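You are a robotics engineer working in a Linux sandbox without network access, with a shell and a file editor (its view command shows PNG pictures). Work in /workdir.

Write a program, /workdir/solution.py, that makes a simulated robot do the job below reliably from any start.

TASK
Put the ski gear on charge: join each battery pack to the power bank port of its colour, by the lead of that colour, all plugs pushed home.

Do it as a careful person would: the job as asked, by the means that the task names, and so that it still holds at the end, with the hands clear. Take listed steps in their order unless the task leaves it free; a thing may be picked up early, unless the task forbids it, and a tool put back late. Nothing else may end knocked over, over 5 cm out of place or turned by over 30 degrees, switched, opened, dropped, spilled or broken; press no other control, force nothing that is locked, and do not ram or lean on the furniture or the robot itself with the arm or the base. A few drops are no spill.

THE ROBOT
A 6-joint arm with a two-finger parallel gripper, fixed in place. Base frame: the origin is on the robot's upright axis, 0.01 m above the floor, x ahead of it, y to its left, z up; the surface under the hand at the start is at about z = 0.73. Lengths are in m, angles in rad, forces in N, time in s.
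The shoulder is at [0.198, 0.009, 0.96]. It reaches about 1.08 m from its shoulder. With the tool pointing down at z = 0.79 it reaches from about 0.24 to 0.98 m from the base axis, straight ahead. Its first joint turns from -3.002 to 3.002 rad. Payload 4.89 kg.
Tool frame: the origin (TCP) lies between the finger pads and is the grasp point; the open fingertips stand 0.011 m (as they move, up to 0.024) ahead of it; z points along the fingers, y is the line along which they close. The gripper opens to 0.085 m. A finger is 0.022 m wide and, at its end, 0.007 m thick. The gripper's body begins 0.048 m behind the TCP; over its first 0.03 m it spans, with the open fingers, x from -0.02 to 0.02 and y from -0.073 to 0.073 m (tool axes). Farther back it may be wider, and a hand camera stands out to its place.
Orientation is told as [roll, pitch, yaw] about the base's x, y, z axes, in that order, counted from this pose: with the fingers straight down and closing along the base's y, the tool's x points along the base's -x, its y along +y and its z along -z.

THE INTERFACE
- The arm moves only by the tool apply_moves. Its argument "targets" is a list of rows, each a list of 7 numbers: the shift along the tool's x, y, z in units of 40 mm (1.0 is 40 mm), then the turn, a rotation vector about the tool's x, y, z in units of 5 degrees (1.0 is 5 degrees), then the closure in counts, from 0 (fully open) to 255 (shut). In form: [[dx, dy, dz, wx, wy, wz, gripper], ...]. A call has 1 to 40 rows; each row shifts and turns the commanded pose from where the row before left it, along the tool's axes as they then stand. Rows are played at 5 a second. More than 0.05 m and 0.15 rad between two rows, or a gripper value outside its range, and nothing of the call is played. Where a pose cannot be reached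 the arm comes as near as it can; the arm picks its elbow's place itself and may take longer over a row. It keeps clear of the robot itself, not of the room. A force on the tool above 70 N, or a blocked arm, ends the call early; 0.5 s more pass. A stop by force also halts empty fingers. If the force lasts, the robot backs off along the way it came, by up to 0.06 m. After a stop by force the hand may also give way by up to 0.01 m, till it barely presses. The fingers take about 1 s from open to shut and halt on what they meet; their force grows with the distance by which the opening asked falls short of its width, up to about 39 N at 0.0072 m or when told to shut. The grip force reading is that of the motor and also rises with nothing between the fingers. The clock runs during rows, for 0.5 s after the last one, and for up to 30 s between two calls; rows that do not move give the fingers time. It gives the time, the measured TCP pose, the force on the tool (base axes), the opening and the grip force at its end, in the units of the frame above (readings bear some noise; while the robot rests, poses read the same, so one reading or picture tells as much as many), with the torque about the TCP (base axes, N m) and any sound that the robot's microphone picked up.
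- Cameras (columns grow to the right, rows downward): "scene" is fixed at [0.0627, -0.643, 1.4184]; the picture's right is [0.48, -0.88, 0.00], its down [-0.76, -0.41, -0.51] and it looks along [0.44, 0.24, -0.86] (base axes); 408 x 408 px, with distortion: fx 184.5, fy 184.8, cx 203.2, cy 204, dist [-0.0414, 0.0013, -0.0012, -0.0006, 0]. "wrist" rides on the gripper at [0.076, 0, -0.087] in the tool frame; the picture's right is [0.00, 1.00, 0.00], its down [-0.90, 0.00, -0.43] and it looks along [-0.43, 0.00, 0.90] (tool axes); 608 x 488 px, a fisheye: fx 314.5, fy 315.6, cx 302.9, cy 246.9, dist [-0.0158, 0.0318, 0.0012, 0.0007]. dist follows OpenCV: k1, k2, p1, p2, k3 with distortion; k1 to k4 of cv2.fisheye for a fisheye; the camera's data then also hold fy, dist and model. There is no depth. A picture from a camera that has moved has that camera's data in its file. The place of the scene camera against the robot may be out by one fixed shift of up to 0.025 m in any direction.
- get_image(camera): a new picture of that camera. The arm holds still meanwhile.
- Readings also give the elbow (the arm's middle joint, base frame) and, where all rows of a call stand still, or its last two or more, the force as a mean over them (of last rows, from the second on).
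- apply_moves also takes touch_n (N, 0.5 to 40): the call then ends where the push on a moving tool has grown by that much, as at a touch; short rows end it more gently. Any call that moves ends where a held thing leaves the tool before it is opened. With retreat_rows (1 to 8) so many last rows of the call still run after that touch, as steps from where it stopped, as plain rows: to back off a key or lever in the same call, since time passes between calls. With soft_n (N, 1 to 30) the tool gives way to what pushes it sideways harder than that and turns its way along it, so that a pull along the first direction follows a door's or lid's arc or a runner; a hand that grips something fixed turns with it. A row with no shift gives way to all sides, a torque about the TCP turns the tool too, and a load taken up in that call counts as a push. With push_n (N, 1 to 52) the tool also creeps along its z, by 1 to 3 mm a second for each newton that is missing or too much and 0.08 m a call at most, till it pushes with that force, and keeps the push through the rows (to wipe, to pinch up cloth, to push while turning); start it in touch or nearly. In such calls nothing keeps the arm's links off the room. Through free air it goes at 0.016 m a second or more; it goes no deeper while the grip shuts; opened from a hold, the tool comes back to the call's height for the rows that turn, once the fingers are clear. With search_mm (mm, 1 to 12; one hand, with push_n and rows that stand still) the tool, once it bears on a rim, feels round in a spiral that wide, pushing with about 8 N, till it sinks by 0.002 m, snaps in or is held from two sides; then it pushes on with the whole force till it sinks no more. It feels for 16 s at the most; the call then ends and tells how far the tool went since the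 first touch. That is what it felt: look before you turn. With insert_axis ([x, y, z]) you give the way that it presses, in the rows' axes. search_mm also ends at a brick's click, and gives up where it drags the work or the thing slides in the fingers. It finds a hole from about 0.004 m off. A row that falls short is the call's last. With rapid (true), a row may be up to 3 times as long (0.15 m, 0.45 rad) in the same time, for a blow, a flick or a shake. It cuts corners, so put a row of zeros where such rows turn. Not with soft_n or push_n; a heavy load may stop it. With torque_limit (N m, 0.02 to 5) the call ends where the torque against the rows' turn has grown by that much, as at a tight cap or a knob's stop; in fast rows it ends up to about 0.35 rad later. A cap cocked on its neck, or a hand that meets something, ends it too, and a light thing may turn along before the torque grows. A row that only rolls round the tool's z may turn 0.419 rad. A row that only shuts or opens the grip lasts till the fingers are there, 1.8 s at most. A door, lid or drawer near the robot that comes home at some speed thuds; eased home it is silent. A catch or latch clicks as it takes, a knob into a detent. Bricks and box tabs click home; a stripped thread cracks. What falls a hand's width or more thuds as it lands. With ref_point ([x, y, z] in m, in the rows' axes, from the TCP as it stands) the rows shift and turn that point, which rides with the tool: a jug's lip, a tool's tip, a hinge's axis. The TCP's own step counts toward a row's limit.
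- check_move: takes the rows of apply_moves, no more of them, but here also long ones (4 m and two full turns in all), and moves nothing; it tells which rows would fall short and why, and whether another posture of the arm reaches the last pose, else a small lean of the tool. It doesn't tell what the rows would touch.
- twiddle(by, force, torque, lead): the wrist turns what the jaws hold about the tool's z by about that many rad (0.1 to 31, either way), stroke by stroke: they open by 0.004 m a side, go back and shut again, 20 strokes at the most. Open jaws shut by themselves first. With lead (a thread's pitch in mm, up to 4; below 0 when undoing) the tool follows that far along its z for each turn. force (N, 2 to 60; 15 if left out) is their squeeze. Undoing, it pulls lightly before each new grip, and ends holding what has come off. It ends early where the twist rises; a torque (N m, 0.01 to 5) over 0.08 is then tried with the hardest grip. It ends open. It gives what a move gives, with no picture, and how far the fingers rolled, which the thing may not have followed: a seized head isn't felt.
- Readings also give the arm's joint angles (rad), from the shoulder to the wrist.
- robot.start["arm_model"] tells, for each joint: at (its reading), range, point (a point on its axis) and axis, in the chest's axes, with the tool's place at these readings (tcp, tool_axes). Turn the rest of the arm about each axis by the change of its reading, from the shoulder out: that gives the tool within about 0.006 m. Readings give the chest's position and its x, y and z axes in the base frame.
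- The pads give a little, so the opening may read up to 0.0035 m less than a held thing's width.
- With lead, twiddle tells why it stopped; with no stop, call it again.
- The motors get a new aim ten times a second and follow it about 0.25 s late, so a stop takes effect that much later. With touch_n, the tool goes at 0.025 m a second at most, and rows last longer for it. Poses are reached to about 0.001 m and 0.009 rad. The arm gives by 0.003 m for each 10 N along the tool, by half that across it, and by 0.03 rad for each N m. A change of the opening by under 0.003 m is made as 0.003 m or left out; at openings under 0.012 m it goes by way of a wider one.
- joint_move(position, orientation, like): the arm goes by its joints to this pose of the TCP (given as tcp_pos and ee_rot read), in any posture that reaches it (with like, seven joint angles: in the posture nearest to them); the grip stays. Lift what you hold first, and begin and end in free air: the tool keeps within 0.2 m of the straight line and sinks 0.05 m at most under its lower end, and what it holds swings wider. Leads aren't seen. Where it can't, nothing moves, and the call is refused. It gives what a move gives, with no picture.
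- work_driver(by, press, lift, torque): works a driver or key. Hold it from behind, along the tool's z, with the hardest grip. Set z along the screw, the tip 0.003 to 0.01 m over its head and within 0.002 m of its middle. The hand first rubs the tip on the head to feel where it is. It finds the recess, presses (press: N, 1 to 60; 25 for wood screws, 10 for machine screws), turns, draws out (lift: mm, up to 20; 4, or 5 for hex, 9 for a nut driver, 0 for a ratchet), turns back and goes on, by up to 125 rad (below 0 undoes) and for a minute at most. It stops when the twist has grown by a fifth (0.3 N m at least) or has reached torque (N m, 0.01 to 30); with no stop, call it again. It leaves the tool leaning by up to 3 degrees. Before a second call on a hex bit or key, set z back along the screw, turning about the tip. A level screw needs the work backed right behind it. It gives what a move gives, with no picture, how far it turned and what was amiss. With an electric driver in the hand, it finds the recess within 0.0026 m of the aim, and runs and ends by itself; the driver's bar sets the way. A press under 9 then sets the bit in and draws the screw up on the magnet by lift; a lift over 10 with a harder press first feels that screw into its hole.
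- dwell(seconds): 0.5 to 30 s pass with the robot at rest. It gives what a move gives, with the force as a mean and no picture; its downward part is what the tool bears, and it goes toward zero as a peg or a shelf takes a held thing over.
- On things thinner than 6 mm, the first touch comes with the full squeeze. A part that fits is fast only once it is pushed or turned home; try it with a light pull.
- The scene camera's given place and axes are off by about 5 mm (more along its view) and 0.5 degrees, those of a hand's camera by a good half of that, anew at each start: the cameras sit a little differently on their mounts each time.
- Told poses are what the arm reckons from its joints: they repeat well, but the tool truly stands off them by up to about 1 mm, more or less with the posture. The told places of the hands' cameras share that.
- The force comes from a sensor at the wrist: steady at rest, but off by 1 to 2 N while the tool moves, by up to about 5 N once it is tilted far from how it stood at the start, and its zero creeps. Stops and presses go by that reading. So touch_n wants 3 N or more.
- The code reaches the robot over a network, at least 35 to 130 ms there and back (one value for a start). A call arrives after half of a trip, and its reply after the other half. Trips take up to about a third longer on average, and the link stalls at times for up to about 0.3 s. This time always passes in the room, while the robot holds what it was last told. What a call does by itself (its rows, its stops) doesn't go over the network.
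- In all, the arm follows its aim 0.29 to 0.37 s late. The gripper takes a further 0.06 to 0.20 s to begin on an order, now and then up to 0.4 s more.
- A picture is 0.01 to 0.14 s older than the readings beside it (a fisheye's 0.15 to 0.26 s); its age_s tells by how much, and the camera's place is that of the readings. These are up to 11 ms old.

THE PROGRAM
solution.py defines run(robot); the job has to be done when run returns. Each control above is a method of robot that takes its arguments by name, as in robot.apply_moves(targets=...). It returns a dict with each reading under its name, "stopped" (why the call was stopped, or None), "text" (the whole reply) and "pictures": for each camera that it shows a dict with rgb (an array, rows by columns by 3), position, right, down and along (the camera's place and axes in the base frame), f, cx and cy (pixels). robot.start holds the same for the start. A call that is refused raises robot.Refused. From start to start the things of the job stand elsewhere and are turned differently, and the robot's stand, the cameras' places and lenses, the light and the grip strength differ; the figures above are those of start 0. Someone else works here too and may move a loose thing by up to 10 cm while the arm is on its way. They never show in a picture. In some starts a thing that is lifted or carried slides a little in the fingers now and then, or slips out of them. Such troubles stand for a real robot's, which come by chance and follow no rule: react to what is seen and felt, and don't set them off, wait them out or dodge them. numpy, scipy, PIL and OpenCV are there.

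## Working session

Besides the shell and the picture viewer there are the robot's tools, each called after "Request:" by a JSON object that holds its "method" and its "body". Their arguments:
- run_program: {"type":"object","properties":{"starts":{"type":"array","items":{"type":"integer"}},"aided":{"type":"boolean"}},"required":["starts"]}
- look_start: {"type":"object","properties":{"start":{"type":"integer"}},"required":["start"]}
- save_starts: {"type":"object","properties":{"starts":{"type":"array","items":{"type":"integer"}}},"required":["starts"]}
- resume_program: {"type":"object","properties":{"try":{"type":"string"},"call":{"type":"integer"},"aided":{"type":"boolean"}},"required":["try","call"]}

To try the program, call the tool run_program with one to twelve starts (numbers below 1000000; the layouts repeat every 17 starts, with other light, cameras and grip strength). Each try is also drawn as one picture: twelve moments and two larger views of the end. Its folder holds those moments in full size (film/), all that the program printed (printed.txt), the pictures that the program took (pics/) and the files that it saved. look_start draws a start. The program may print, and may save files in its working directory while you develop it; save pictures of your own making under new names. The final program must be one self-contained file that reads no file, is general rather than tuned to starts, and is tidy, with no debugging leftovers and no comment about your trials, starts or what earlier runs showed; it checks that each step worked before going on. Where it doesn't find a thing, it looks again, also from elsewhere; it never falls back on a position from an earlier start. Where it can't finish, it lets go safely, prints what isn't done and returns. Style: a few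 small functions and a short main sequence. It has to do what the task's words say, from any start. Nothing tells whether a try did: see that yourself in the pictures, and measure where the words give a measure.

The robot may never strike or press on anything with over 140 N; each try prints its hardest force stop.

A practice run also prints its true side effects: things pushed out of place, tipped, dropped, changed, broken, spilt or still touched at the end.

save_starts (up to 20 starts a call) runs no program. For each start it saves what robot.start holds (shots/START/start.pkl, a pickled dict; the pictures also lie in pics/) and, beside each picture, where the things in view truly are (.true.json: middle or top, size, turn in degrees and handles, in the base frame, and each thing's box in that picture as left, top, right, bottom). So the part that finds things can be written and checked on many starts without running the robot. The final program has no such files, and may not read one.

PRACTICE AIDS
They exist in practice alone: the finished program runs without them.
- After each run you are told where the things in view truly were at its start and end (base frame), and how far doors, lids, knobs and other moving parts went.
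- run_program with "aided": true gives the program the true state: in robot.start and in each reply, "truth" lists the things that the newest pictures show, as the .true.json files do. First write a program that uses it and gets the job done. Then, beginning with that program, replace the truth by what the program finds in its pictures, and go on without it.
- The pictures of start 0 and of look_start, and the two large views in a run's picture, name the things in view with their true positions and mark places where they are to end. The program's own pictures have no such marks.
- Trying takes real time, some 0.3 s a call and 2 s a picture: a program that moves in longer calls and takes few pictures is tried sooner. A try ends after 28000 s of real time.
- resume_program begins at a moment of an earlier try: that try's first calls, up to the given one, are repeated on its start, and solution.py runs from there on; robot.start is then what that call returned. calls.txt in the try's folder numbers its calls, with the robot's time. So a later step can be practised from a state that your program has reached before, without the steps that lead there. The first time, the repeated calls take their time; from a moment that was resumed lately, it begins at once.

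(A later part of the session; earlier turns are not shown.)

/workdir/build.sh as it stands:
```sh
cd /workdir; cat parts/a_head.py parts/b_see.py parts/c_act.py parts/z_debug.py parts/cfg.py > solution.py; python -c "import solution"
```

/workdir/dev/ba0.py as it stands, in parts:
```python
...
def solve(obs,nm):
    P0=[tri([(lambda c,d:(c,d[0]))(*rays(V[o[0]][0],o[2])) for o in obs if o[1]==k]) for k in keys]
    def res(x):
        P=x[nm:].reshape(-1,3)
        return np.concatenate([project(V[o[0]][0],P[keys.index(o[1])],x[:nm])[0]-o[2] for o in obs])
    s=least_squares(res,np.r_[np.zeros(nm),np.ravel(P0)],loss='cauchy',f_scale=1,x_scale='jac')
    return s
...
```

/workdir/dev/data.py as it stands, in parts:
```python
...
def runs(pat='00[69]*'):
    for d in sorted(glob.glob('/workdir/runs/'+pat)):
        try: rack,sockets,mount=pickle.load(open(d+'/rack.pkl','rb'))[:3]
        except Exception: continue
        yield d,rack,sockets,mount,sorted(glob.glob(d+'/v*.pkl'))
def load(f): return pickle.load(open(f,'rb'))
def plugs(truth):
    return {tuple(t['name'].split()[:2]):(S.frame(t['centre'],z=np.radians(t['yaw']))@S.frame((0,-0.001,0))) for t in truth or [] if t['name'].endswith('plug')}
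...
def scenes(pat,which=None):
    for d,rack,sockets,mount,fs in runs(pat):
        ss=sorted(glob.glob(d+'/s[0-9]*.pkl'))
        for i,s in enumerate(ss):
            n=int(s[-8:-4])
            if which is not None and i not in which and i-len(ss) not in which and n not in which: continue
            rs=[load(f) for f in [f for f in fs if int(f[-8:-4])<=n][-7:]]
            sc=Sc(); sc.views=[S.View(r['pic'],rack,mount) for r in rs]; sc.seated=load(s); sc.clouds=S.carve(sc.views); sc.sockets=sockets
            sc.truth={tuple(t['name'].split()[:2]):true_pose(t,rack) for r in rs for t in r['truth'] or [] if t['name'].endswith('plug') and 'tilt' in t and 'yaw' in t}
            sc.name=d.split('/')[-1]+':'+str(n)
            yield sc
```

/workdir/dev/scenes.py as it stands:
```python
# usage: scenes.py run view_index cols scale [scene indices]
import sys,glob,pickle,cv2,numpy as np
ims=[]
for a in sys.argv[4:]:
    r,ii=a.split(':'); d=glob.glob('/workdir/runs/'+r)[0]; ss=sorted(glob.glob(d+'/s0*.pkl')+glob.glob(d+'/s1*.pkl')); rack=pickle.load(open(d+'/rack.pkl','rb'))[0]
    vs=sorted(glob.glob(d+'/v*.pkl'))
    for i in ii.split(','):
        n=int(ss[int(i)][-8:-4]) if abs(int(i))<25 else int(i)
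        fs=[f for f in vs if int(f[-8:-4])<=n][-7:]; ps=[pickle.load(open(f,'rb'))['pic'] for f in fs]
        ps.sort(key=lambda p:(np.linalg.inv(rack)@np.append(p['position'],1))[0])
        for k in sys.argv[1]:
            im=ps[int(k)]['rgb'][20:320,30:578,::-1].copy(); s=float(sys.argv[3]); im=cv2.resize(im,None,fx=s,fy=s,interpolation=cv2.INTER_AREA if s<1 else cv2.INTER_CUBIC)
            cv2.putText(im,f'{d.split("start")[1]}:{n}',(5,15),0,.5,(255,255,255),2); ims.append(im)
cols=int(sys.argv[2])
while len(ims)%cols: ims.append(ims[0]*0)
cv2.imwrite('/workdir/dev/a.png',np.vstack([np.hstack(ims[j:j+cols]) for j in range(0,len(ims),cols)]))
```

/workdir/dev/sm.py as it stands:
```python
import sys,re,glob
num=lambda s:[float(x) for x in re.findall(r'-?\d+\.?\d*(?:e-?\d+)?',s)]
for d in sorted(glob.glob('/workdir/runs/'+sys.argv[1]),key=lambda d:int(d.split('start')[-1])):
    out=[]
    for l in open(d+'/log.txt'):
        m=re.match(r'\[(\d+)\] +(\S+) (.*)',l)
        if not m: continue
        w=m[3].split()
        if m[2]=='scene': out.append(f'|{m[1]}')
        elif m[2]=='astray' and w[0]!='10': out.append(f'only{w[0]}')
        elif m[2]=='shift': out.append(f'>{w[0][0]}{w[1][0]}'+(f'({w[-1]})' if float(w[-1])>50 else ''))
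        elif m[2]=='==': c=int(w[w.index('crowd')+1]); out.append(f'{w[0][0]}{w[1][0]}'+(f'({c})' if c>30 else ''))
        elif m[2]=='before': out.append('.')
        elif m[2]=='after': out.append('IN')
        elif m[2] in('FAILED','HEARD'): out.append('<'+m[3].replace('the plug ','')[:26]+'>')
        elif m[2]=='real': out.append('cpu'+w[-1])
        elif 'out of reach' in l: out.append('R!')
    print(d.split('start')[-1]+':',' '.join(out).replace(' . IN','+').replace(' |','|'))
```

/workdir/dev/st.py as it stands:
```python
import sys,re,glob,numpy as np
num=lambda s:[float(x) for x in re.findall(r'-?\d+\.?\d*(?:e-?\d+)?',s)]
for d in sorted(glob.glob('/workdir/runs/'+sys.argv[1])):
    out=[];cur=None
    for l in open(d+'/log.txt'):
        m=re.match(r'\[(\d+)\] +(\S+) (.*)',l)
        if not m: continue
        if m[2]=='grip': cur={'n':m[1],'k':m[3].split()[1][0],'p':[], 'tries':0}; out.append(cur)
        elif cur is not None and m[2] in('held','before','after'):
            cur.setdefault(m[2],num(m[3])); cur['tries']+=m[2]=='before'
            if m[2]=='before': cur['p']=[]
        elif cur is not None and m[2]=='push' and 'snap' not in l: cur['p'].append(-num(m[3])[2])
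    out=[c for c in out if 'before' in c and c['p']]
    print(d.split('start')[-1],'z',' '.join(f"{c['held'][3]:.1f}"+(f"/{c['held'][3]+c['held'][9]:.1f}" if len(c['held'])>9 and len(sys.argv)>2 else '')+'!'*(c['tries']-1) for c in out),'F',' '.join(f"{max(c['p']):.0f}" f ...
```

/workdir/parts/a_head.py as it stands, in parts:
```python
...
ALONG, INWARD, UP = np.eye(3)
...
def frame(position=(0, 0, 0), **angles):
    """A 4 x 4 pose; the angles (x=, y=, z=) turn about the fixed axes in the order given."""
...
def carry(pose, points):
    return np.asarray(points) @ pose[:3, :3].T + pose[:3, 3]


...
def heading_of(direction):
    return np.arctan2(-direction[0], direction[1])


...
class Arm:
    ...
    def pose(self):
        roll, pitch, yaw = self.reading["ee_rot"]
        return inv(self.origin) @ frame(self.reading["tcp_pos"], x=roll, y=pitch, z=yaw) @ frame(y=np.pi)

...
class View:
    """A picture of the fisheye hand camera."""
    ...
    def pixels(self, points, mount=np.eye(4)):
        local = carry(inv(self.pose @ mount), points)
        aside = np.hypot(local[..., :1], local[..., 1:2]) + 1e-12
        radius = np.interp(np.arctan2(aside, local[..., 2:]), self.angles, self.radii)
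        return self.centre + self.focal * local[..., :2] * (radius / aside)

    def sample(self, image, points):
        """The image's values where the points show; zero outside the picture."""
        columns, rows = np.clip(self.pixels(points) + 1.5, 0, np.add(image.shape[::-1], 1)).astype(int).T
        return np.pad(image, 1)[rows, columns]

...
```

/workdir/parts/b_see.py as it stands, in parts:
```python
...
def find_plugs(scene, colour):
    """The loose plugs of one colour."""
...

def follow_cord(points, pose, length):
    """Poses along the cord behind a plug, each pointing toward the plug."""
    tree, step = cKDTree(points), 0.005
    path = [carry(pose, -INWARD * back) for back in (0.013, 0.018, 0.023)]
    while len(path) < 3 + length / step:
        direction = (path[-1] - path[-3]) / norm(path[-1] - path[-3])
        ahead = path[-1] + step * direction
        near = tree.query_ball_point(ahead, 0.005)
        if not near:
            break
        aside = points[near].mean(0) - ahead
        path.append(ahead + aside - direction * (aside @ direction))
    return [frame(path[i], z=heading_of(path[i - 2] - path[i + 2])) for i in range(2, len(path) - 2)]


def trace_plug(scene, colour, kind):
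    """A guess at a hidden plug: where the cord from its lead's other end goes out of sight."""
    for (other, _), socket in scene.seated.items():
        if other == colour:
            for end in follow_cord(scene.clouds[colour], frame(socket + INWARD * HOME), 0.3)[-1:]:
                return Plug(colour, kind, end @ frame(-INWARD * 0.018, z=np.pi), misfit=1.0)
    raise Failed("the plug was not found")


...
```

Request:
{"method": "run_program", "body": {"starts": [11,12,13,15,4,2,3,6,16], "aided": true}}

```text
start 11: the program ran to its end; ended at 1859 s after 923 calls; force stops 0; side effects: none; picture: runs/014_start11/film.png
truly, at the start (base frame, m): red charging lead middle [0.364, -0.634, 0.746]; red flat plug middle [0.373, -0.735, 0.749], turned 172.0 degrees; red round plug middle [0.327, -0.729, 0.75], turned 172.0 degrees; orange charging lead middle [0.498, -0.725, 0.746]; orange flat plug middle [0.514, -0.825, 0.749], turned 176.0 degrees; orange round plug middle [0.468, -0.823, 0.75], turned 176.0 degrees; yellow charging lead middle [0.282, -0.659, 0.746]; yellow flat plug middle [0.282, -0.76, 0.749], turned 167.0 degrees; yellow round plug middle [0.237, -0.75, 0.75], turned 167.0 degrees; blue charging lead middle [0.176, -0.657, 0.746]; blue flat plug middle [0.171, -0.749, 0.749], turned 175.0 degrees; blue round plug middle [0.126, -0.746, 0.75], turned 175.0 degrees; green charging lead middle [0.253, -0.568, 0.744]; green flat plug middle [0.23, -0.667, 0.749], turned 154.0 degrees; green round plug middle [0.189, -0.647, 0.75], turned 154.0 degrees; carousel post middle [-0.199, -0.782, 0.823], turned 168.0 degrees
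truly, at the end (base frame, m): red charging lead middle [0.384, -0.784, 0.776]; red flat plug middle [0.25, -0.821, 0.789], turned 168.0 degrees; red round plug middle [0.49, -0.871, 0.789], turned -15.0 degrees; orange charging lead middle [0.376, -0.76, 0.775]; orange flat plug middle [0.283, -0.827, 0.788], turned 167.0 degrees; orange round plug middle [0.427, -0.858, 0.789], turned -45.0 degrees; yellow charging lead middle [0.333, -0.775, 0.785]; yellow flat plug middle [0.218, -0.813, 0.789], turned 164.0 degrees; yellow round plug middle [0.363, -0.844, 0.789], turned 168.0 degrees; blue charging lead middle [0.112, -0.714, 0.776]; blue flat plug middle [0.15, -0.8, 0.789], turned -11.0 degrees; blue round plug middle [0.069, -0.784, 0.789], turned -12.0 degrees; green charging lead middle [0.118, -0.706, 0.765]; green flat plug middle [0.182, -0.806, 0.788], turned 172.0 degrees; green round plug middle [0.007, -0.77, 0.789], turned 166.0 degrees; shortbread middle [0.644, -0.834, 0.754], turned -105.0 degrees
All ten plugs are home.

start 12: the program ran to its end; ended at 1327 s after 718 calls; force stops 0; side effects: none; picture: runs/014_start12/film.png
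truly, at the start (base frame, m): red charging lead middle [0.512, -0.571, 0.748]; red flat plug middle [0.552, -0.664, 0.751], turned -170.0 degrees; red round plug middle [0.507, -0.673, 0.751], turned -170.0 degrees; orange charging lead middle [0.607, -0.542, 0.747]; orange flat plug middle [0.669, -0.623, 0.751], turned -155.0 degrees; orange round plug middle [0.627, -0.642, 0.751], turned -155.0 degrees; yellow charging lead middle [0.438, -0.643, 0.748]; yellow flat plug middle [0.466, -0.741, 0.751], turned -177.0 degrees; yellow round plug middle [0.42, -0.744, 0.751], turned -177.0 degrees; blue charging lead middle [0.344, -0.64, 0.748]; blue flat plug middle [0.377, -0.737, 0.751], turned -174.0 degrees; blue round plug middle [0.331, -0.742, 0.751], turned -174.0 degrees; green charging lead middle [0.276, -0.628, 0.748]; green flat plug middle [0.282, -0.729, 0.751], turned 170.0 degrees; green round plug middle [0.237, -0.722, 0.751], turned 170.0 degrees; finial nut middle [-0.09, -0.661, 0.757], turned -2.0 degrees
truly, at the end (base frame, m): red charging lead middle [0.582, -0.728, 0.784]; red flat plug middle [0.456, -0.772, 0.79], turned 177.0 degrees; red round plug middle [0.701, -0.781, 0.791], turned 178.0 degrees; orange charging lead middle [0.568, -0.692, 0.778]; orange flat plug middle [0.49, -0.774, 0.79], turned 177.0 degrees; orange round plug middle [0.636, -0.779, 0.79], turned -22.0 degrees; yellow charging lead middle [0.514, -0.703, 0.778]; yellow flat plug middle [0.422, -0.771, 0.79], turned 177.0 degrees; yellow round plug middle [0.571, -0.777, 0.79], turned 178.0 degrees; blue charging lead middle [0.309, -0.673, 0.77]; blue flat plug middle [0.353, -0.769, 0.79], turned 178.0 degrees; blue round plug middle [0.271, -0.766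, 0.79], turned 178.0 degrees; green charging lead middle [0.299, -0.682, 0.769]; green flat plug middle [0.387, -0.77, 0.79], turned 178.0 degrees; green round plug middle [0.207, -0.764, 0.79], turned 178.0 degrees; carousel post middle [0.007, -0.809, 0.825], turned 178.0 degrees
All ten plugs are home.

start 13: the program ran to its end; ended at 1547 s after 827 calls; force stops 0; side effects: none; picture: runs/014_start13/film.png
truly, at the start (base frame, m): red charging lead middle [0.503, -0.468, 0.736]; red flat plug middle [0.522, -0.568, 0.739], turned 178.0 degrees; red round plug middle [0.476, -0.567, 0.74], turned 178.0 degrees; orange charging lead middle [0.682, -0.544, 0.736]; yellow charging lead middle [0.482, -0.544, 0.737]; yellow flat plug middle [0.522, -0.64, 0.739], turned -178.0 degrees; yellow round plug middle [0.476, -0.642, 0.74], turned -178.0 degrees; blue charging lead middle [0.414, -0.503, 0.736]; blue flat plug middle [0.391, -0.602, 0.739], turned 154.0 degrees; blue round plug middle [0.349, -0.582, 0.74], turned 154.0 degrees; green charging lead middle [0.239, -0.5, 0.736]; green flat plug middle [0.267, -0.598, 0.739], turned -177.0 degrees; green round plug middle [0.221, -0.6, 0.74], turned -177.0 degrees
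truly, at the end (base frame, m): red charging lead middle [0.596, -0.636, 0.761]; red flat plug middle [0.474, -0.679, 0.779], turned 177.0 degrees; red round plug middle [0.718, -0.69, 0.779], turned -179.0 degrees; orange charging lead middle [0.588, -0.601, 0.763]; orange flat plug middle [0.507, -0.68, 0.779], turned 176.0 degrees; orange round plug middle [0.654, -0.687, 0.778], turned -82.0 degrees; yellow charging lead middle [0.578, -0.583, 0.757]; yellow flat plug middle [0.606, -0.674, 0.739], turned -179.0 degrees; yellow round plug middle [0.588, -0.684, 0.779], turned -180.0 degrees; blue charging lead middle [0.334, -0.577, 0.758]; blue flat plug middle [0.371, -0.674, 0.779], turned 177.0 degrees; blue round plug middle [0.289, -0.671, 0.779], turned 177.0 degrees; green charging lead middle [0.318, -0.587, 0.757]; green flat plug middle [0.405, -0.676, 0.779], turned 177.0 degrees; green round plug middle [0.225, -0.668, 0.779], turned 177.0 degrees; carousel post middle [0.024, -0.712, 0.813], turned 177.0 degrees
Not done: the yellow lead's flat plug is not home.

start 15: the program ran to its end; ended at 1787 s after 903 calls; force stops 0; side effects: none; picture: runs/014_start15/film.png
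truly, at the start (base frame, m): red charging lead middle [0.576, -0.367, 0.744]; red flat plug middle [0.623, -0.458, 0.747], turned -166.0 degrees; red round plug middle [0.578, -0.469, 0.748], turned -166.0 degrees; orange charging lead middle [0.682, -0.388, 0.744]; orange flat plug middle [0.73, -0.478, 0.747], turned -165.0 degrees; orange round plug middle [0.686, -0.49, 0.748], turned -165.0 degrees; yellow charging lead middle [0.491, -0.382, 0.744]; yellow flat plug middle [0.501, -0.483, 0.747], turned 173.0 degrees; yellow round plug middle [0.455, -0.478, 0.748], turned 173.0 degrees; blue charging lead middle [0.364, -0.386, 0.744]; blue flat plug middle [0.414, -0.475, 0.747], turned -164.0 degrees; blue round plug middle [0.37, -0.488, 0.748], turned -164.0 degrees; green charging lead middle [0.283, -0.382, 0.744]; green flat plug middle [0.327, -0.473, 0.747], turned -167.0 degrees; green round plug middle [0.283, -0.483, 0.748], turned -167.0 degrees
truly, at the end (base frame, m): red charging lead middle [0.611, -0.484, 0.781]; red flat plug middle [0.496, -0.543, 0.787], turned -177.0 degrees; red round plug middle [0.741, -0.529, 0.786], turned -175.0 degrees; orange charging lead middle [0.614, -0.454, 0.771]; orange flat plug middle [0.53, -0.541, 0.786], turned -177.0 degrees; orange round plug middle [0.677, -0.532, 0.786], turned 3.0 degrees; yellow charging lead middle [0.551, -0.466, 0.774]; yellow flat plug middle [0.463, -0.545, 0.786], turned -179.0 degrees; yellow round plug middle [0.612, -0.536, 0.788], turned -177.0 degrees; blue charging lead middle [0.342, -0.458, 0.767]; blue flat plug middle [0.394, -0.549, 0.787], turned -177.0 degrees; blue round plug middle [0.312, -0.554, 0.786], turned -177.0 degrees; green charging lead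 middle [0.332, -0.468, 0.765]; green flat plug middle [0.428, -0.547, 0.786], turned -176.0 degrees; green round plug middle [0.248, -0.558, 0.787], turned -177.0 degrees; carousel post middle [0.053, -0.623, 0.821], turned -177.0 degrees
All ten plugs are home.

start 4: the program ran to its end; ended at 1724 s after 913 calls; force stops 0; side effects: none; picture: runs/014_start4/film.png
truly, at the start (base frame, m): red charging lead middle [0.433, -0.541, 0.744]; red flat plug middle [0.415, -0.641, 0.747], turned 157.0 degrees; red round plug middle [0.373, -0.623, 0.747], turned 157.0 degrees; orange charging lead middle [0.565, -0.609, 0.744]; orange flat plug middle [0.536, -0.707, 0.747], turned 151.0 degrees; orange round plug middle [0.496, -0.684, 0.747], turned 151.0 degrees; yellow charging lead middle [0.287, -0.527, 0.744]; yellow flat plug middle [0.322, -0.622, 0.747], turned -173.0 degrees; yellow round plug middle [0.277, -0.628, 0.747], turned -173.0 degrees; blue charging lead middle [0.173, -0.525, 0.744]; blue flat plug middle [0.199, -0.623, 0.747], turned -178.0 degrees; blue round plug middle [0.153, -0.625, 0.747], turned -178.0 degrees; green charging lead middle [0.1, -0.47, 0.744]; green flat plug middle [0.095, -0.571, 0.747], turned 164.0 degrees; green round plug middle [0.051, -0.558, 0.747], turned 164.0 degrees; forest scene leaflet middle [0.107, -0.849, 0.874], turned -14.0 degrees
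truly, at the end (base frame, m): red charging lead middle [0.451, -0.631, 0.756]; red flat plug middle [0.321, -0.659, 0.747], turned -58.0 degrees; red round plug middle [0.503, -0.741, 0.786], turned -12.0 degrees; orange charging lead middle [0.387, -0.634, 0.766]; orange flat plug middle [0.299, -0.691, 0.786], turned 165.0 degrees; orange round plug middle [0.442, -0.722, 0.783], turned 166.0 degrees; yellow charging lead middle [0.323, -0.616, 0.773]; yellow flat plug middle [0.233, -0.674, 0.786], turned 164.0 degrees; yellow round plug middle [0.377, -0.71, 0.787], turned 168.0 degrees; blue charging lead middle [0.125, -0.516, 0.754]; blue flat plug middle [0.234, -0.56, 0.747], turned -135.0 degrees; blue round plug middle [0.087, -0.635, 0.785], turned 167.0 degrees; green charging lead middle [0.132, -0.562, 0.765]; green flat plug middle [0.199, -0.666, 0.786], turned 166.0 degrees; green round plug middle [0.024, -0.623, 0.786], turned 165.0 degrees; shortbread middle [0.659, -0.711, 0.751], turned -107.0 degrees
Not done: the red lead's flat plug is not home.
Not done: the orange lead's round plug is not home.
Not done: the blue lead's flat plug is not home.

start 2: the program ran to its end; ended at 1374 s after 725 calls; force stops 0; side effects: none; picture: runs/014_start2/film.png
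truly, at the start (base frame, m): red charging lead middle [0.462, -0.641, 0.75]; red flat plug middle [0.499, -0.736, 0.753], turned -172.0 degrees; red round plug middle [0.454, -0.743, 0.753], turned -172.0 degrees; orange charging lead middle [0.58, -0.635, 0.75]; orange flat plug middle [0.61, -0.732, 0.753], turned -175.0 degrees; orange round plug middle [0.564, -0.736, 0.753], turned -175.0 degrees; yellow charging lead middle [0.376, -0.626, 0.75]; yellow flat plug middle [0.396, -0.726, 0.753], turned 179.0 degrees; yellow round plug middle [0.35, -0.725, 0.753], turned 179.0 degrees; blue charging lead middle [0.282, -0.605, 0.751]; blue flat plug middle [0.307, -0.705, 0.753], turned -177.0 degrees; blue round plug middle [0.264, -0.703, 0.754], turned -177.0 degrees; green charging lead middle [0.218, -0.639, 0.752]; green flat plug middle [0.202, -0.738, 0.753], turned 161.0 degrees; green round plug middle [0.159, -0.724, 0.753], turned 159.0 degrees
truly, at the end (base frame, m): red charging lead middle [0.505, -0.74, 0.774]; red flat plug middle [0.375, -0.788, 0.792], turned 174.0 degrees; red round plug middle [0.619, -0.813, 0.792], turned 178.0 degrees; orange charging lead middle [0.489, -0.723, 0.775]; orange flat plug middle [0.409, -0.791, 0.792], turned 174.0 degrees; orange round plug middle [0.555, -0.807, 0.792], turned 174.0 degrees; yellow charging lead middle [0.438, -0.723, 0.783]; yellow flat plug middle [0.341, -0.784, 0.792], turned 174.0 degrees; yellow round plug middle [0.49, -0.8, 0.792], turned 174.0 degrees; blue charging lead middle [0.238, -0.679, 0.771]; blue flat plug middle [0.273, -0.777, 0.791], turned 174.0 degrees; blue round plug middle [0.192, -0.769, 0.792], turned 174.0 degrees; green charging lead middle [0.237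, -0.689, 0.776]; green flat plug middle [0.307, -0.781, 0.791], turned 174.0 degrees; green round plug middle [0.128, -0.762, 0.792], turned 173.0 degrees; shortbread middle [0.769, -0.761, 0.757], turned -99.0 degrees
All ten plugs are home.

start 3: the program ran to its end; ended at 1436 s after 788 calls; force stops 0; side effects: none; picture: runs/014_start3/film.png
truly, at the start (base frame, m): red charging lead middle [0.569, -0.524, 0.733]; red flat plug middle [0.625, -0.609, 0.736], turned -160.0 degrees; red round plug middle [0.581, -0.625, 0.736], turned -160.0 degrees; orange charging lead middle [0.665, -0.451, 0.733]; orange flat plug middle [0.7, -0.547, 0.736], turned -173.0 degrees; orange round plug middle [0.654, -0.553, 0.736], turned -173.0 degrees; yellow charging lead middle [0.438, -0.511, 0.735]; yellow flat plug middle [0.509, -0.571, 0.736], turned -149.0 degrees; yellow round plug middle [0.479, -0.612, 0.736], turned -153.0 degrees; blue charging lead middle [0.409, -0.524, 0.733]; blue flat plug middle [0.425, -0.624, 0.736], turned 180.0 degrees; blue round plug middle [0.379, -0.621, 0.736], turned 176.0 degrees; green charging lead middle [0.303, -0.508, 0.733]; green flat plug middle [0.3, -0.61, 0.736], turned 165.0 degrees; green round plug middle [0.255, -0.598, 0.736], turned 165.0 degrees
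truly, at the end (base frame, m): red charging lead middle [0.604, -0.604, 0.76]; red flat plug middle [0.49, -0.67, 0.775], turned -173.0 degrees; red round plug middle [0.732, -0.63, 0.775], turned -169.0 degrees; orange charging lead middle [0.587, -0.569, 0.759]; orange flat plug middle [0.523, -0.665, 0.775], turned -171.0 degrees; orange round plug middle [0.668, -0.641, 0.775], turned -62.0 degrees; yellow charging lead middle [0.577, -0.551, 0.754]; yellow flat plug middle [0.616, -0.635, 0.738], turned -167.0 degrees; yellow round plug middle [0.603, -0.652, 0.775], turned -167.0 degrees; blue charging lead middle [0.332, -0.6, 0.755]; blue flat plug middle [0.389, -0.687, 0.775], turned -170.0 degrees; blue round plug middle [0.308, -0.701, 0.775], turned -171.0 degrees; green charging lead middle [0.319, -0.613, 0.754]; green flat plug middle [0.422, -0.682, 0.775], turned -170.0 degrees; green round plug middle [0.244, -0.712, 0.775], turned -171.0 degrees; shortbread middle [0.862, -0.541, 0.74], turned -84.0 degrees
Not done: the yellow lead's flat plug is not home.

start 6: the program ran to its end; ended at 1545 s after 809 calls; force stops 0; side effects: none; picture: runs/014_start6/film.png
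truly, at the start (base frame, m): red charging lead middle [0.43, -0.494, 0.733]; red flat plug middle [0.456, -0.592, 0.737], turned -179.0 degrees; red round plug middle [0.41, -0.594, 0.737], turned -179.0 degrees; orange charging lead middle [0.509, -0.563, 0.734]; orange flat plug middle [0.534, -0.662, 0.737], turned -179.0 degrees; orange round plug middle [0.488, -0.663, 0.737], turned -179.0 degrees; yellow charging lead middle [0.352, -0.51, 0.734]; yellow flat plug middle [0.356, -0.611, 0.737], turned 169.0 degrees; yellow round plug middle [0.311, -0.603, 0.737], turned 169.0 degrees; blue charging lead middle [0.177, -0.531, 0.734]; blue flat plug middle [0.237, -0.605, 0.737], turned -162.0 degrees; blue round plug middle [0.197, -0.637, 0.737], turned -155.0 degrees; green charging lead middle [0.146, -0.511, 0.734]; green flat plug middle [0.146, -0.613, 0.737], turned 170.0 degrees; green round plug middle [0.102, -0.602, 0.737], turned 168.0 degrees; carousel post middle [-0.127, -0.689, 0.811], turned 173.0 degrees
truly, at the end (base frame, m): red charging lead middle [0.454, -0.647, 0.768]; red flat plug middle [0.323, -0.694, 0.776], turned 172.0 degrees; red round plug middle [0.566, -0.725, 0.776], turned 81.0 degrees; orange charging lead middle [0.444, -0.623, 0.767]; orange flat plug middle [0.356, -0.698, 0.776], turned 172.0 degrees; orange round plug middle [0.502, -0.717, 0.777], turned 85.0 degrees; yellow charging lead middle [0.382, -0.63, 0.764]; yellow flat plug middle [0.289, -0.689, 0.776], turned 172.0 degrees; yellow round plug middle [0.438, -0.709, 0.776], turned 173.0 degrees; blue charging lead middle [0.187, -0.581, 0.755]; blue flat plug middle [0.222, -0.681, 0.776], turned 173.0 degrees; blue round plug middle [0.14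, -0.67, 0.775], turned 173.0 degrees; green charging lead middle [0.189, -0.605, 0.759]; green flat plug middle [0.255, -0.685, 0.776], turned -7.0 degrees; green round plug middle [0.076, -0.662, 0.776], turned -58.0 degrees; shortbread middle [0.717, -0.677, 0.741], turned -100.0 degrees
All ten plugs are home.

start 16: the program ran to its end; ended at 1442 s after 763 calls; force stops 0; side effects: none; picture: runs/014_start16/film.png
truly, at the start (base frame, m): red charging lead middle [0.539, -0.37, 0.734]; red flat plug middle [0.555, -0.47, 0.737], turned 178.0 degrees; red round plug middle [0.509, -0.468, 0.737], turned 177.0 degrees; orange charging lead middle [0.572, -0.403, 0.735]; orange flat plug middle [0.648, -0.47, 0.737], turned -144.0 degrees; orange round plug middle [0.611, -0.498, 0.737], turned -144.0 degrees; yellow charging lead middle [0.474, -0.457, 0.734]; yellow flat plug middle [0.504, -0.554, 0.737], turned -176.0 degrees; yellow round plug middle [0.459, -0.558, 0.737], turned -176.0 degrees; blue charging lead middle [0.333, -0.471, 0.734]; blue flat plug middle [0.383, -0.56, 0.737], turned -164.0 degrees; blue round plug middle [0.338, -0.573, 0.737], turned -164.0 degrees; green charging lead middle [0.297, -0.412, 0.735]; green flat plug middle [0.29, -0.512, 0.737], turned 164.0 degrees; green round plug middle [0.246, -0.501, 0.737], turned 162.0 degrees; carousel post middle [0.008, -0.677, 0.811], turned -176.0 degrees
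truly, at the end (base frame, m): red charging lead middle [0.571, -0.541, 0.766]; red flat plug middle [0.451, -0.595, 0.776], turned -177.0 degrees; red round plug middle [0.695, -0.579, 0.776], turned -176.0 degrees; orange charging lead middle [0.549, -0.564, 0.759]; orange flat plug middle [0.484, -0.593, 0.776], turned -176.0 degrees; orange round plug middle [0.631, -0.583, 0.777], turned -176.0 degrees; yellow charging lead middle [0.52, -0.547, 0.757]; yellow flat plug middle [0.417, -0.597, 0.776], turned -177.0 degrees; yellow round plug middle [0.566, -0.587, 0.777], turned -176.0 degrees; blue charging lead middle [0.296, -0.51, 0.755]; blue flat plug middle [0.348, -0.601, 0.776], turned -176.0 degrees; blue round plug middle [0.267, -0.607, 0.776], turned -176.0 degrees; green charging lead middle [0.286, -0.52, 0.755]; green flat plug middle [0.382, -0.599, 0.776], turned -176.0 degrees; green round plug middle [0.202, -0.611, 0.776], turned -177.0 degrees; shortbread middle [0.834, -0.503, 0.741], turned -89.0 degrees
All ten plugs are home.
```

```bash
cd /workdir/dev && sed -i "s/    elif 'out of reach' in l: out.append('R!')/    elif 'out of reach' in l and float(re.search(r', (\\\\S+)\\\\] F',l)[1])<0.9: out.append('R!')/" sm.py && python sm.py '014*' && python st.py '014*'
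```

```text
2: |32 >rf >or >yr >gr >bf|91 >rr >of >gf >br <is no longer there> >yf <is no longer there>|140|154 rf+|200 rr+|243 of+|286 or(46)+|329 yf(82) >yf(82)|352 yf+|395 yr(2716) >yr(2716)|421 yr+|467 gr+|510 gf(734) >gf(734) <the cord cannot be reached>|525 gf(776) >gf(776)|550 gf(417) >gf(417)|573 br(96) >br(96)|595 br+|639 bf+|681 gf+|725 cpu90.83
3: |32 >rf >or >yf >gr >br|91 >of >gf >bf >rr >yr|150 >yf|173 >rf(501)|197 >rr|220|234 rf+|276 rr+|318 of+|362 or+|405 yf(735) >yf(735) <the cord cannot be reached>|420 yf(835) >yf(835) <the cord cannot be reached>|435 yf(687) >yf(687) <the cord cannot be reached>|450 yr(95) >yr(95)|472 yr+|515 gr+|556 gf+|598 br+|640 bf+|682 <was not found>|697 yf(3212) >yf(3212) <the cord cannot be reached>|712 yf(1881) >yf(1881)|735 <was not found>|750 yf(1040) >yf(1040)|773 yf(3229) >yf(3229) <the cord cannot be reached>|788 cpu128.2
4: |32 >rf >yr >br >or >gr|91 >rr >yf >bf >gf >of|150 >rf|176|190 rf+|225 rf+|261 rf+|298 rr+|338 <repress rr>|375 of(70)+|412 <repress of>|450 or(182) >or(182) <the fingers shut on nothin>|474 or(165) <did not get to its socket>|502 or+|541 yf+|579 <repress yf>|618 yr+|656 <repress yr>|696 gr+|731 <repress gr>|766 gf+|804 <repress gf>|841 br+|875 <repress br>|913 cpu121
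6: |32 >of >yr >br >rr >gr|91 >or >yf >gf|132 >rf|155 >bf(490)|177 >gr|200 >gf(648)|222 >bf(557)|246 >br(152)|268 >bf(538)|290 >br(229)|313 rf+|357 rr+|400 of+|443 or+|485 yf+|527 <was not found>|542 yr(1834) >yr(1834)|566 yr+|610 gr+|652 gf(2931) >gf(2931) <snag [ 1.87  4.27 -2.1 ]>|678 gf+|722 br+|766 bf+|809 cpu119.4
11: |32 >rf >or >gr >yf >br|91 >of >rr >yr >bf|144 >gf >yf >br <something is under the fin>|181 >bf(1021)|203 >gf(221) <the fingers shut on nothin>|227 >gf(188)|250 >bf(852)|272|286 rf+|329 rr+|372 of+|414 or+|456 yf+|498 yr(1515) >yr(1515)|524 yr(224) >yr(224) <the fingers shut on nothin>|548 yr(1309) >yr(1309) <the cord cannot be reached>|563 gr+|605 gf(158) >gf(158)|627 gf(99) .+|680 <was not found>|695 br(358) >br(358) <the fingers shut on nothin>|719 br(653) >br(653)|742 bf(1011) >bf(1011)|768 bf(241) >bf(241)|794 bf(264)+|837 yr+|880 br+|923 cpu154.2
12: |32 >yr >gf >br >rf|82 >bf >gr >rr|123 >yf >br|155|169 rf+|212 rr+|256 <repress rr>|293 of+|336 or+|379 yf+|421 yr(301) >yr(301)|443 yr(113) <something is under the fin>|464 yr(51) <something is under the fin>|485 gr+|527 gf+|569 br+|611 bf(190) >bf(190)|633 bf(97)+|675 yr+|718 cpu95.92
13: |32 >or >bf >gf|73 >br >of >gr|114 >yr|137 >rf(121)|159 >rr >yf|191|205 rf+|249 rr+|294 of+|338 or+|379 yf(510) >yf(510) <the cord cannot be reached>|394 of(1309) >of(1309)|417 yf(540) >yf(540) <the cord cannot be reached>|432 yf(486) >yf(486) <the cord cannot be reached>|447 yr+|489 gr+|531 gf+|573 br+|616 bf+|658 <was not found>|673 yf(2192) >yf(2192)|696 rf(4229) >rf(4229)|725 <repress of>|766 yf(1033) >yf(1033)|789 <was not found>|804 yf(1023) >yf(1023)|827 cpu139.6
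15: |32 >rr >or >yr >bf >gf|91 >rf >of >br >yf|141 >gr|164|178 rf <did not get to its socket>|202 rf(257) >rf(257)|227 rf <sits askew>|256 rr+|302 of(43)+|345 or(935) >or(935)|367 or(32)+|414 yf .+|469 yr(265) >yr(265)|495 yr(160) <did not get to its socket>|525 yr .+|581 gr+|623 gf+|664 br(474) >br(474)|689 br+|732 bf(86) >bf(86)|756 bf+|799 rf(458) >rf(458)|822 rf(60)+|865 <repress yr>|903 cpu114.6
16: |32 >yr >gr >bf >of|85 >or >yf >gf >br|136 >rf >br <something is under the fin>|165 >rr >br <something is under the fin>|193 >bf(85)|217 >yr|243|257 rf+|302 rr+|345 of(36)+|390 or(1000) >or(1000)|412 or+|454 yf(170) >yf(170)|479 yf+|521 yr(250) >yr(250)|545 yr+|592 gr+|634 gf+|678 br+|720 bf+|763 cpu98.29
11 z -0.3 0.4 -0.3 0.5 -1.7 0.2 -0.1! -1.3 -0.8 0.1 F 12 13 11 13 13 17 11 22 21 20
12 z 0.9 0.0 0.3 1.6 0.1 0.8 0.6 0.1 0.1 1.0 F 11 37 13 19 10 14 11 12 12 18
13 z 1.1 0.9 -0.3 1.6 0.2 0.6 0.5 -0.1 1.3 F 21 23 13 9 12 15 14 13 52
15 z 1.9 -0.7 -0.7 -0.5! 0.1! -0.3 0.8 0.4 0.5 0.4 F 27 12 39 14 39 13 12 22 20 29
16 z -1.1 0.1 -0.9 -2.5 -0.8 -1.6 -0.4 -0.9 -0.1 -0.6 F 24 13 22 12 14 19 11 24 14 11
2 z 0.5 0.5 -0.1 1.6 0.3 -0.8 0.4 -2.4 0.5 -0.1 F 25 9 15 18 11 20 21 8 16 24
3 z 1.1 0.5 -0.8 -0.1 0.1 -0.1 0.7 0.6 0.5 F 11 15 16 19 11 9 16 13 16
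4 z 0.1 -0.0 -0.1 0.0 -0.4 1.3 -0.2 0.1 0.1 -0.4 0.7 F 10 10 11 19 28 12 48 36 24 19 49
6 z 0.0 0.1 -0.4 0.2 -0.4 -0.5 0.4 -0.5 2.2 -0.3 F 17 12 14 13 13 14 9 16 35 15
```

```bash
cd /workdir/dev && python scenes.py 2 4 0.72 '014*t3:234,276,318,362,405,450,515,682' '014*t13:205,249,294,338,379,394,447,489' '014*t2:154,243,329,395'
```

```text
(no output)
```

View /workdir/dev/a.png

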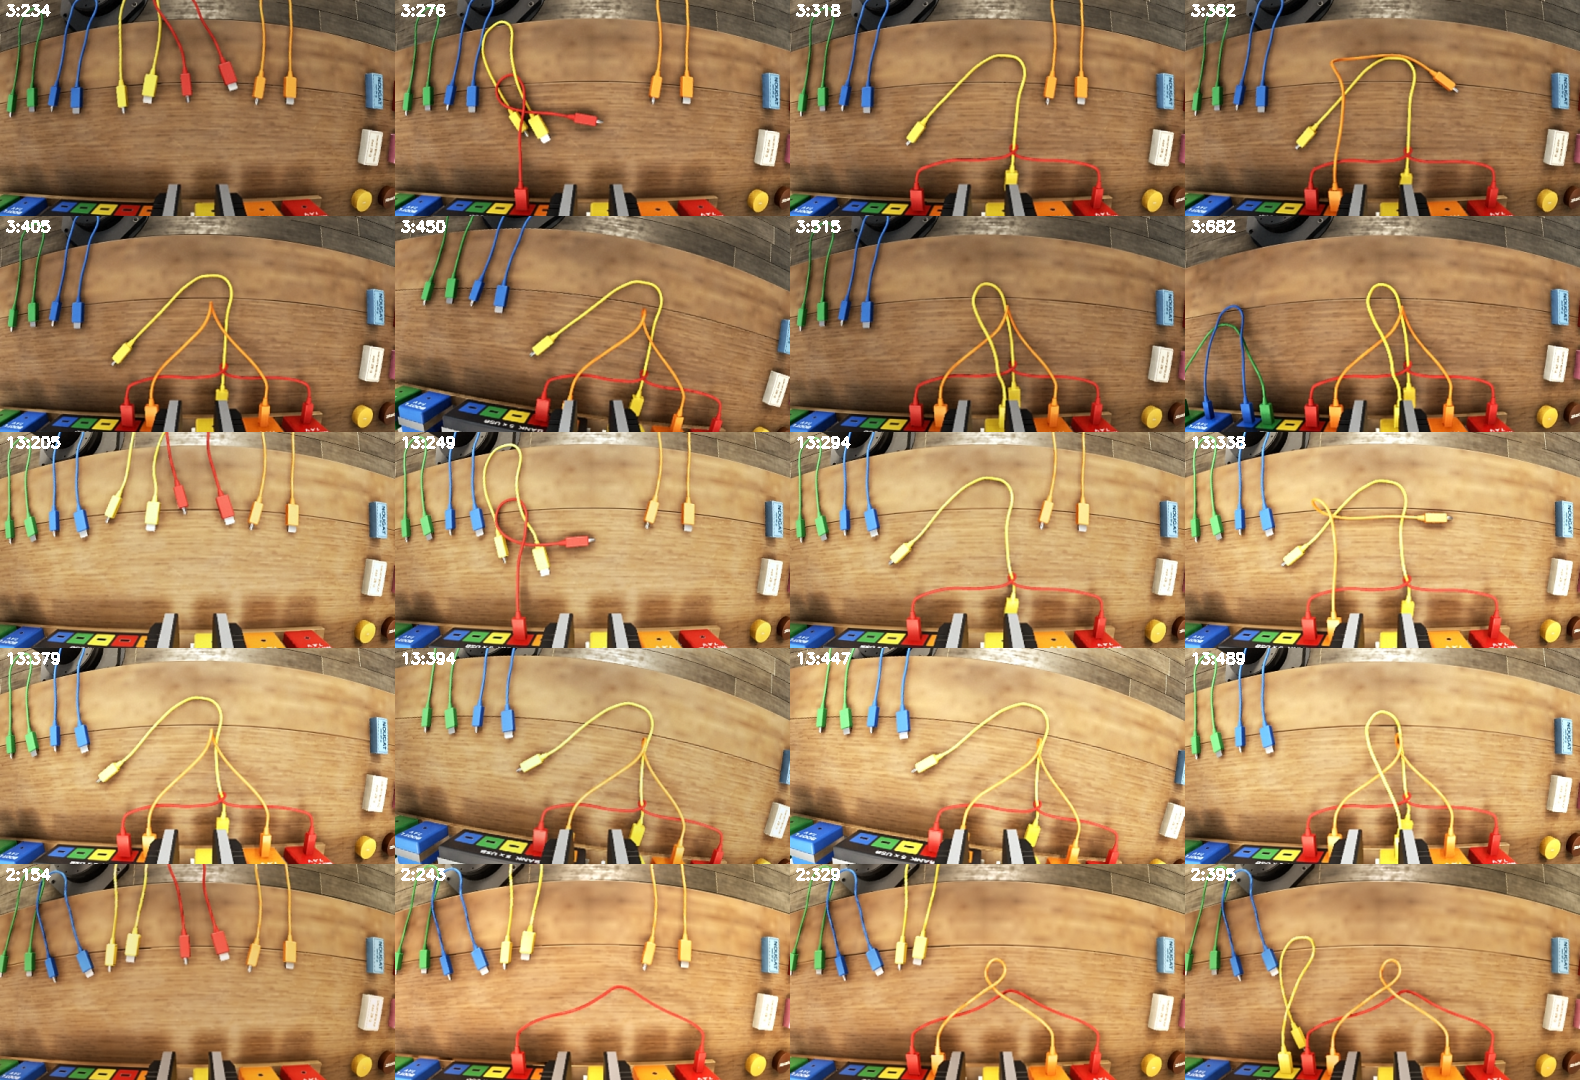

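```bash
cd /workdir/dev && cat > top.py <<'E'
# top.py cols scale run:n,n ...   top-down mosaic (z=3mm plane) of the scan
from data import *
ims=[]; sc=float(sys.argv[2])
X,Y=np.meshgrid(np.arange(.33,-.35,-.001/sc),np.arange(-.37,.01,.001/sc)); P=np.dstack([X,Y,0*X+.004])
for a in sys.argv[3:]:
    r,ii=a.split(':'); d,rack,sockets,mount,fs=next(runs(r)); ss=sorted(glob.glob(d+'/s[0-9]*.pkl'))
    for i in ii.split(','):
        n=int(ss[int(i)][-8:-4]) if abs(int(i))<25 else int(i)
        vs=[S.View(load(f)['pic'],rack,mount) for f in [f for f in fs if int(f[-8:-4])<=n][-7:]]
        best=np.full(X.shape,9.); im=np.zeros((*X.shape,3),np.uint8)
        for v in vs:
            px=v.pixels(P).astype(np.float32); ok=cv2.remap(cv2.morphologyEx(v.unhidden.astype(np.uint8),cv2.MORPH_CLOSE,np.ones((15,15))),px,None,cv2.INTER_NEAREST)>0
            c=abs(X-v.pose[0,3])+4*abs(v.pose[1,3]+.12)+9*~ok; m=c<best; best[m]=c[m]
            im[m]=cv2.remap(v.rgb[...,::-1].astype(np.uint8),px,None,cv2.INTER_LINEAR)[m]
        cv2.putText(im,f'{d.split("start")[1]}:{n}',(5,15),0,.5,(255,255,255),2); ims.append(im)
cols=int(sys.argv[1])
while len(ims)%cols: ims.append(ims[0]*0)
cv2.imwrite('/workdir/dev/a.png',np.vstack([np.hstack(ims[j:j+cols]) for j in range(0,len(ims),cols)]))
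E
python top.py 4 0.58 '014*t3:0,1,2,234' '014*t13:0,2,3,205' '014*t6:0,2,4,313' '014*t11:0,1,3,286' '014*t2:0,154' '014*t16:0,257'
```

```text
(no output)
```

View /workdir/dev/a.png

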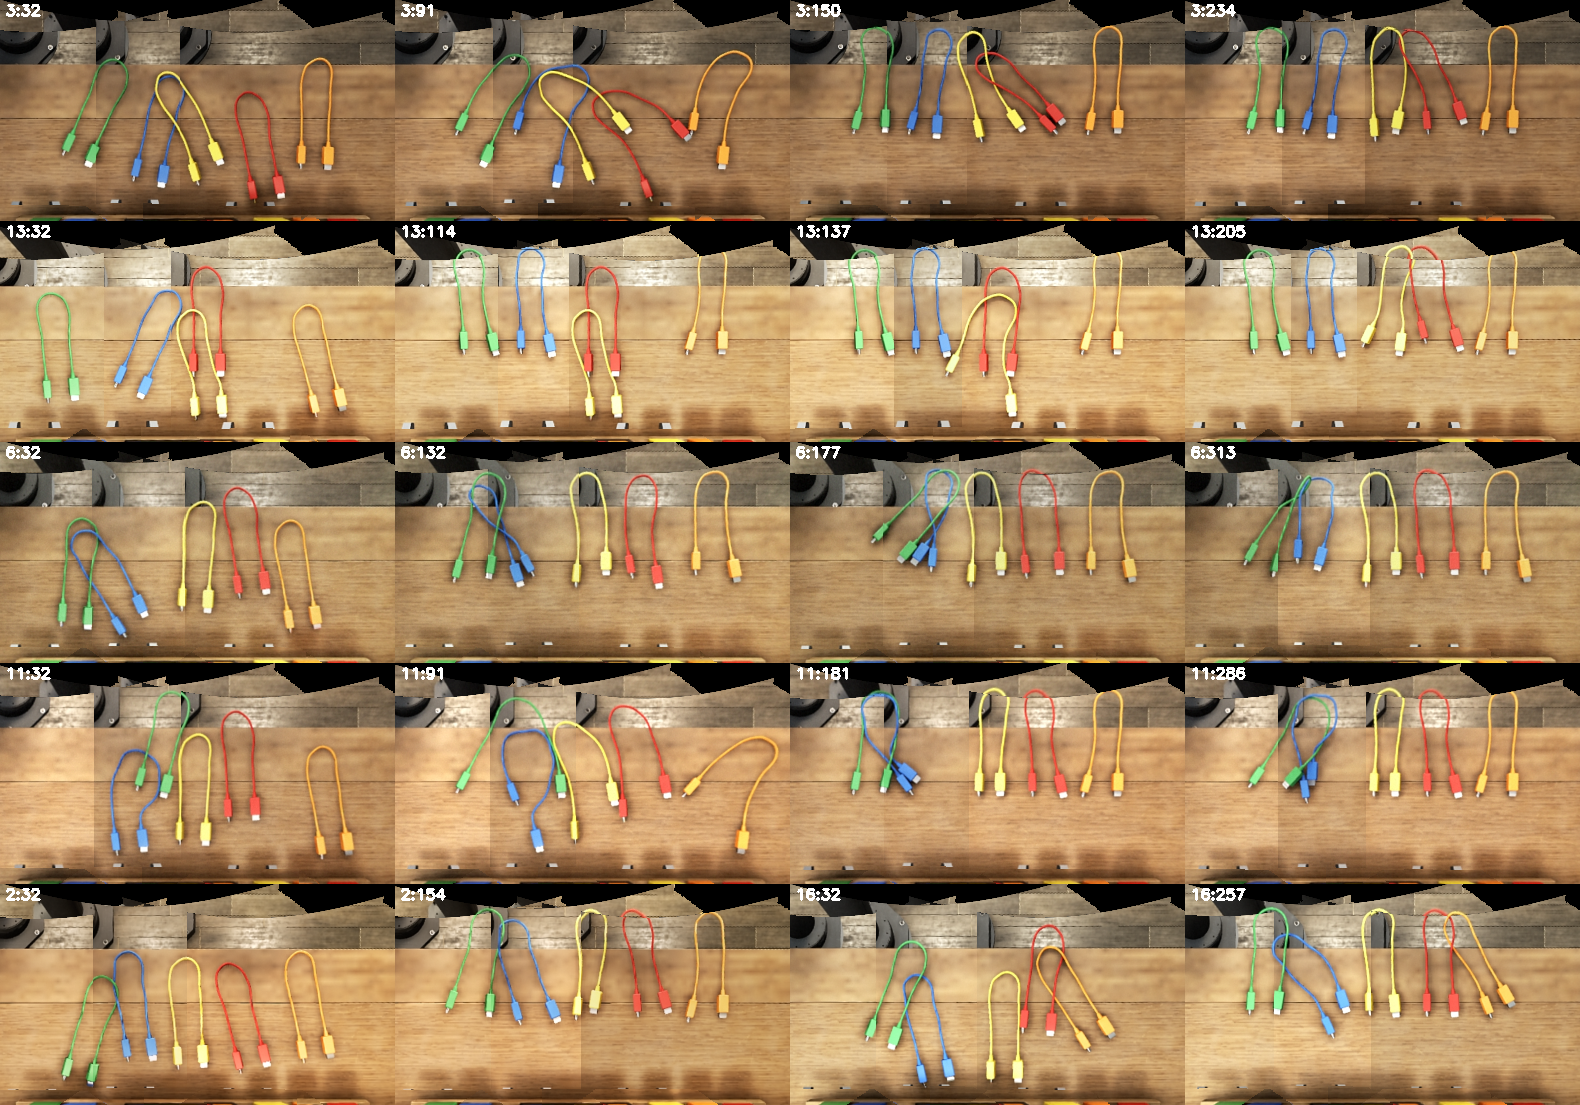

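```bash
cd /workdir && python - <<'E'
p='parts/b_see.py'; s=open(p).read()
old=s[s.index("def follow_cord"):s.index("def trace_plug")]
new='''def follow_cord(points, pose, length):
    """Poses along the cord behind a plug, each pointing toward the plug. Short hidden stretches are bridged."""
    tree, step = cKDTree(points), 0.005
    path = [carry(pose, -INWARD * back) for back in (0.013, 0.018, 0.023)]
    seen = len(path)
    while len(path) < min(3 + length / step, seen + 4):
        direction = (path[-1] - path[-3]) / norm(path[-1] - path[-3])
        path.append(path[-1] + step * direction)
        near = tree.query_ball_point(path[-1], 0.005 + 0.001 * (len(path) - seen - 1))
        if near:
            aside, seen = points[near].mean(0) - path[-1], len(path)
            path[-1] = path[-1] + aside - direction * (aside @ direction)
    return [frame(path[i], z=heading_of(path[i - 2] - path[i + 2])) for i in range(2, seen - 2)]


'''
s=s.replace(old,new); open(p,'w').write(s)
E
sh build.sh; cd dev; cat > cache.py <<'E'
from data import *
import os
def cached(pat,which):
    os.makedirs('/tmp/sc',exist_ok=True)
    for d,rack,sockets,mount,fs in runs(pat):
        ss=sorted(glob.glob(d+'/s[0-9]*.pkl'))
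        for i,s in enumerate(ss):
            n=int(s[-8:-4])
            if which is not None and i not in which and i-len(ss) not in which and n not in which: continue
            f=f'/tmp/sc/{d.split("/")[-1]}_{n}.pkl'
            if not os.path.exists(f):
                sc=next(scenes(d.split('/')[-1],[n])); sc.plugs={(c,p.kind):p for c in S.COLOURS for p in S.find_plugs(sc,c)}
                for v in sc.views: v.rgb=v.rgb.astype(np.uint8)
                pickle.dump(sc,open(f,'wb'))
            yield load(f)
def sheet(ims,cols):
    while len(ims)%cols: ims.append(ims[0]*0)
    cv2.imwrite('/workdir/dev/a.png',np.vstack([np.hstack(ims[j:j+cols]) for j in range(0,len(ims),cols)]))
E
cat > ov.py <<'E'
from cache import *
from numpy.linalg import norm
ims=[]
for sc in itertools.chain(cached('014*',[0,1]),cached('013*t[015]',[0]),cached('013*t1[04]',[0])):
    paths={k:np.array(S.follow_cord(sc.clouds[k[0]],p.pose,.17)) for k,p in sc.plugs.items()}
    done=[]
    for (a,A),(b,B) in itertools.combinations(paths.items(),2):
        if a[0]==b[0] or not len(A) or not len(B): continue
        for i in range(len(A)-1):
            for j in range(len(B)-1):
                p,q=A[i,:2,3],B[j,:2,3]
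                if norm(p-q)>.012: continue
                t,u=np.linalg.solve(np.array([A[i+1,:2,3]-p,q-B[j+1,:2,3]]).T,q-p)
                if 0<=t<1 and 0<=u<1:
                    x=p+t*(A[i+1,:2,3]-p)
                    if any(norm(x-y)<.004 for y in done): continue
                    done.append(x); za,zb=A[max(i-1,0):i+3,2,3].mean(),B[max(j-1,0):j+3,2,3].mean()
                    P=np.array([[*x,max(za,zb)]]); va,vb=[sum(int(v.sample(v.masks[c]&v.unhidden,P)[0]) for v in sc.views) for c in (a[0],b[0])]
                    v=min(sc.views,key=lambda v:norm(v.pose[:3,3]-P)); c=v.pixels(P[0]); im=cv2.resize(cv2.getRectSubPix(v.rgb[...,::-1].copy(),(28,28),tuple(map(float,c))),None,fx=4,fy=4,interpolation=cv2.INTER_CUBIC)
                    cv2.putText(im,sc.name.split('start')[1],(2,12),0,.4,(0,0,0),1); cv2.putText(im,f'{a[0][0]}{va} {b[0][0]}{vb} {1000*(za-zb):+.1f}',(2,106),0,.48,(0,0,0),2); ims.append(im)
print(len(ims)); sheet(ims,13)
E
python ov.py
```

```text
39
```

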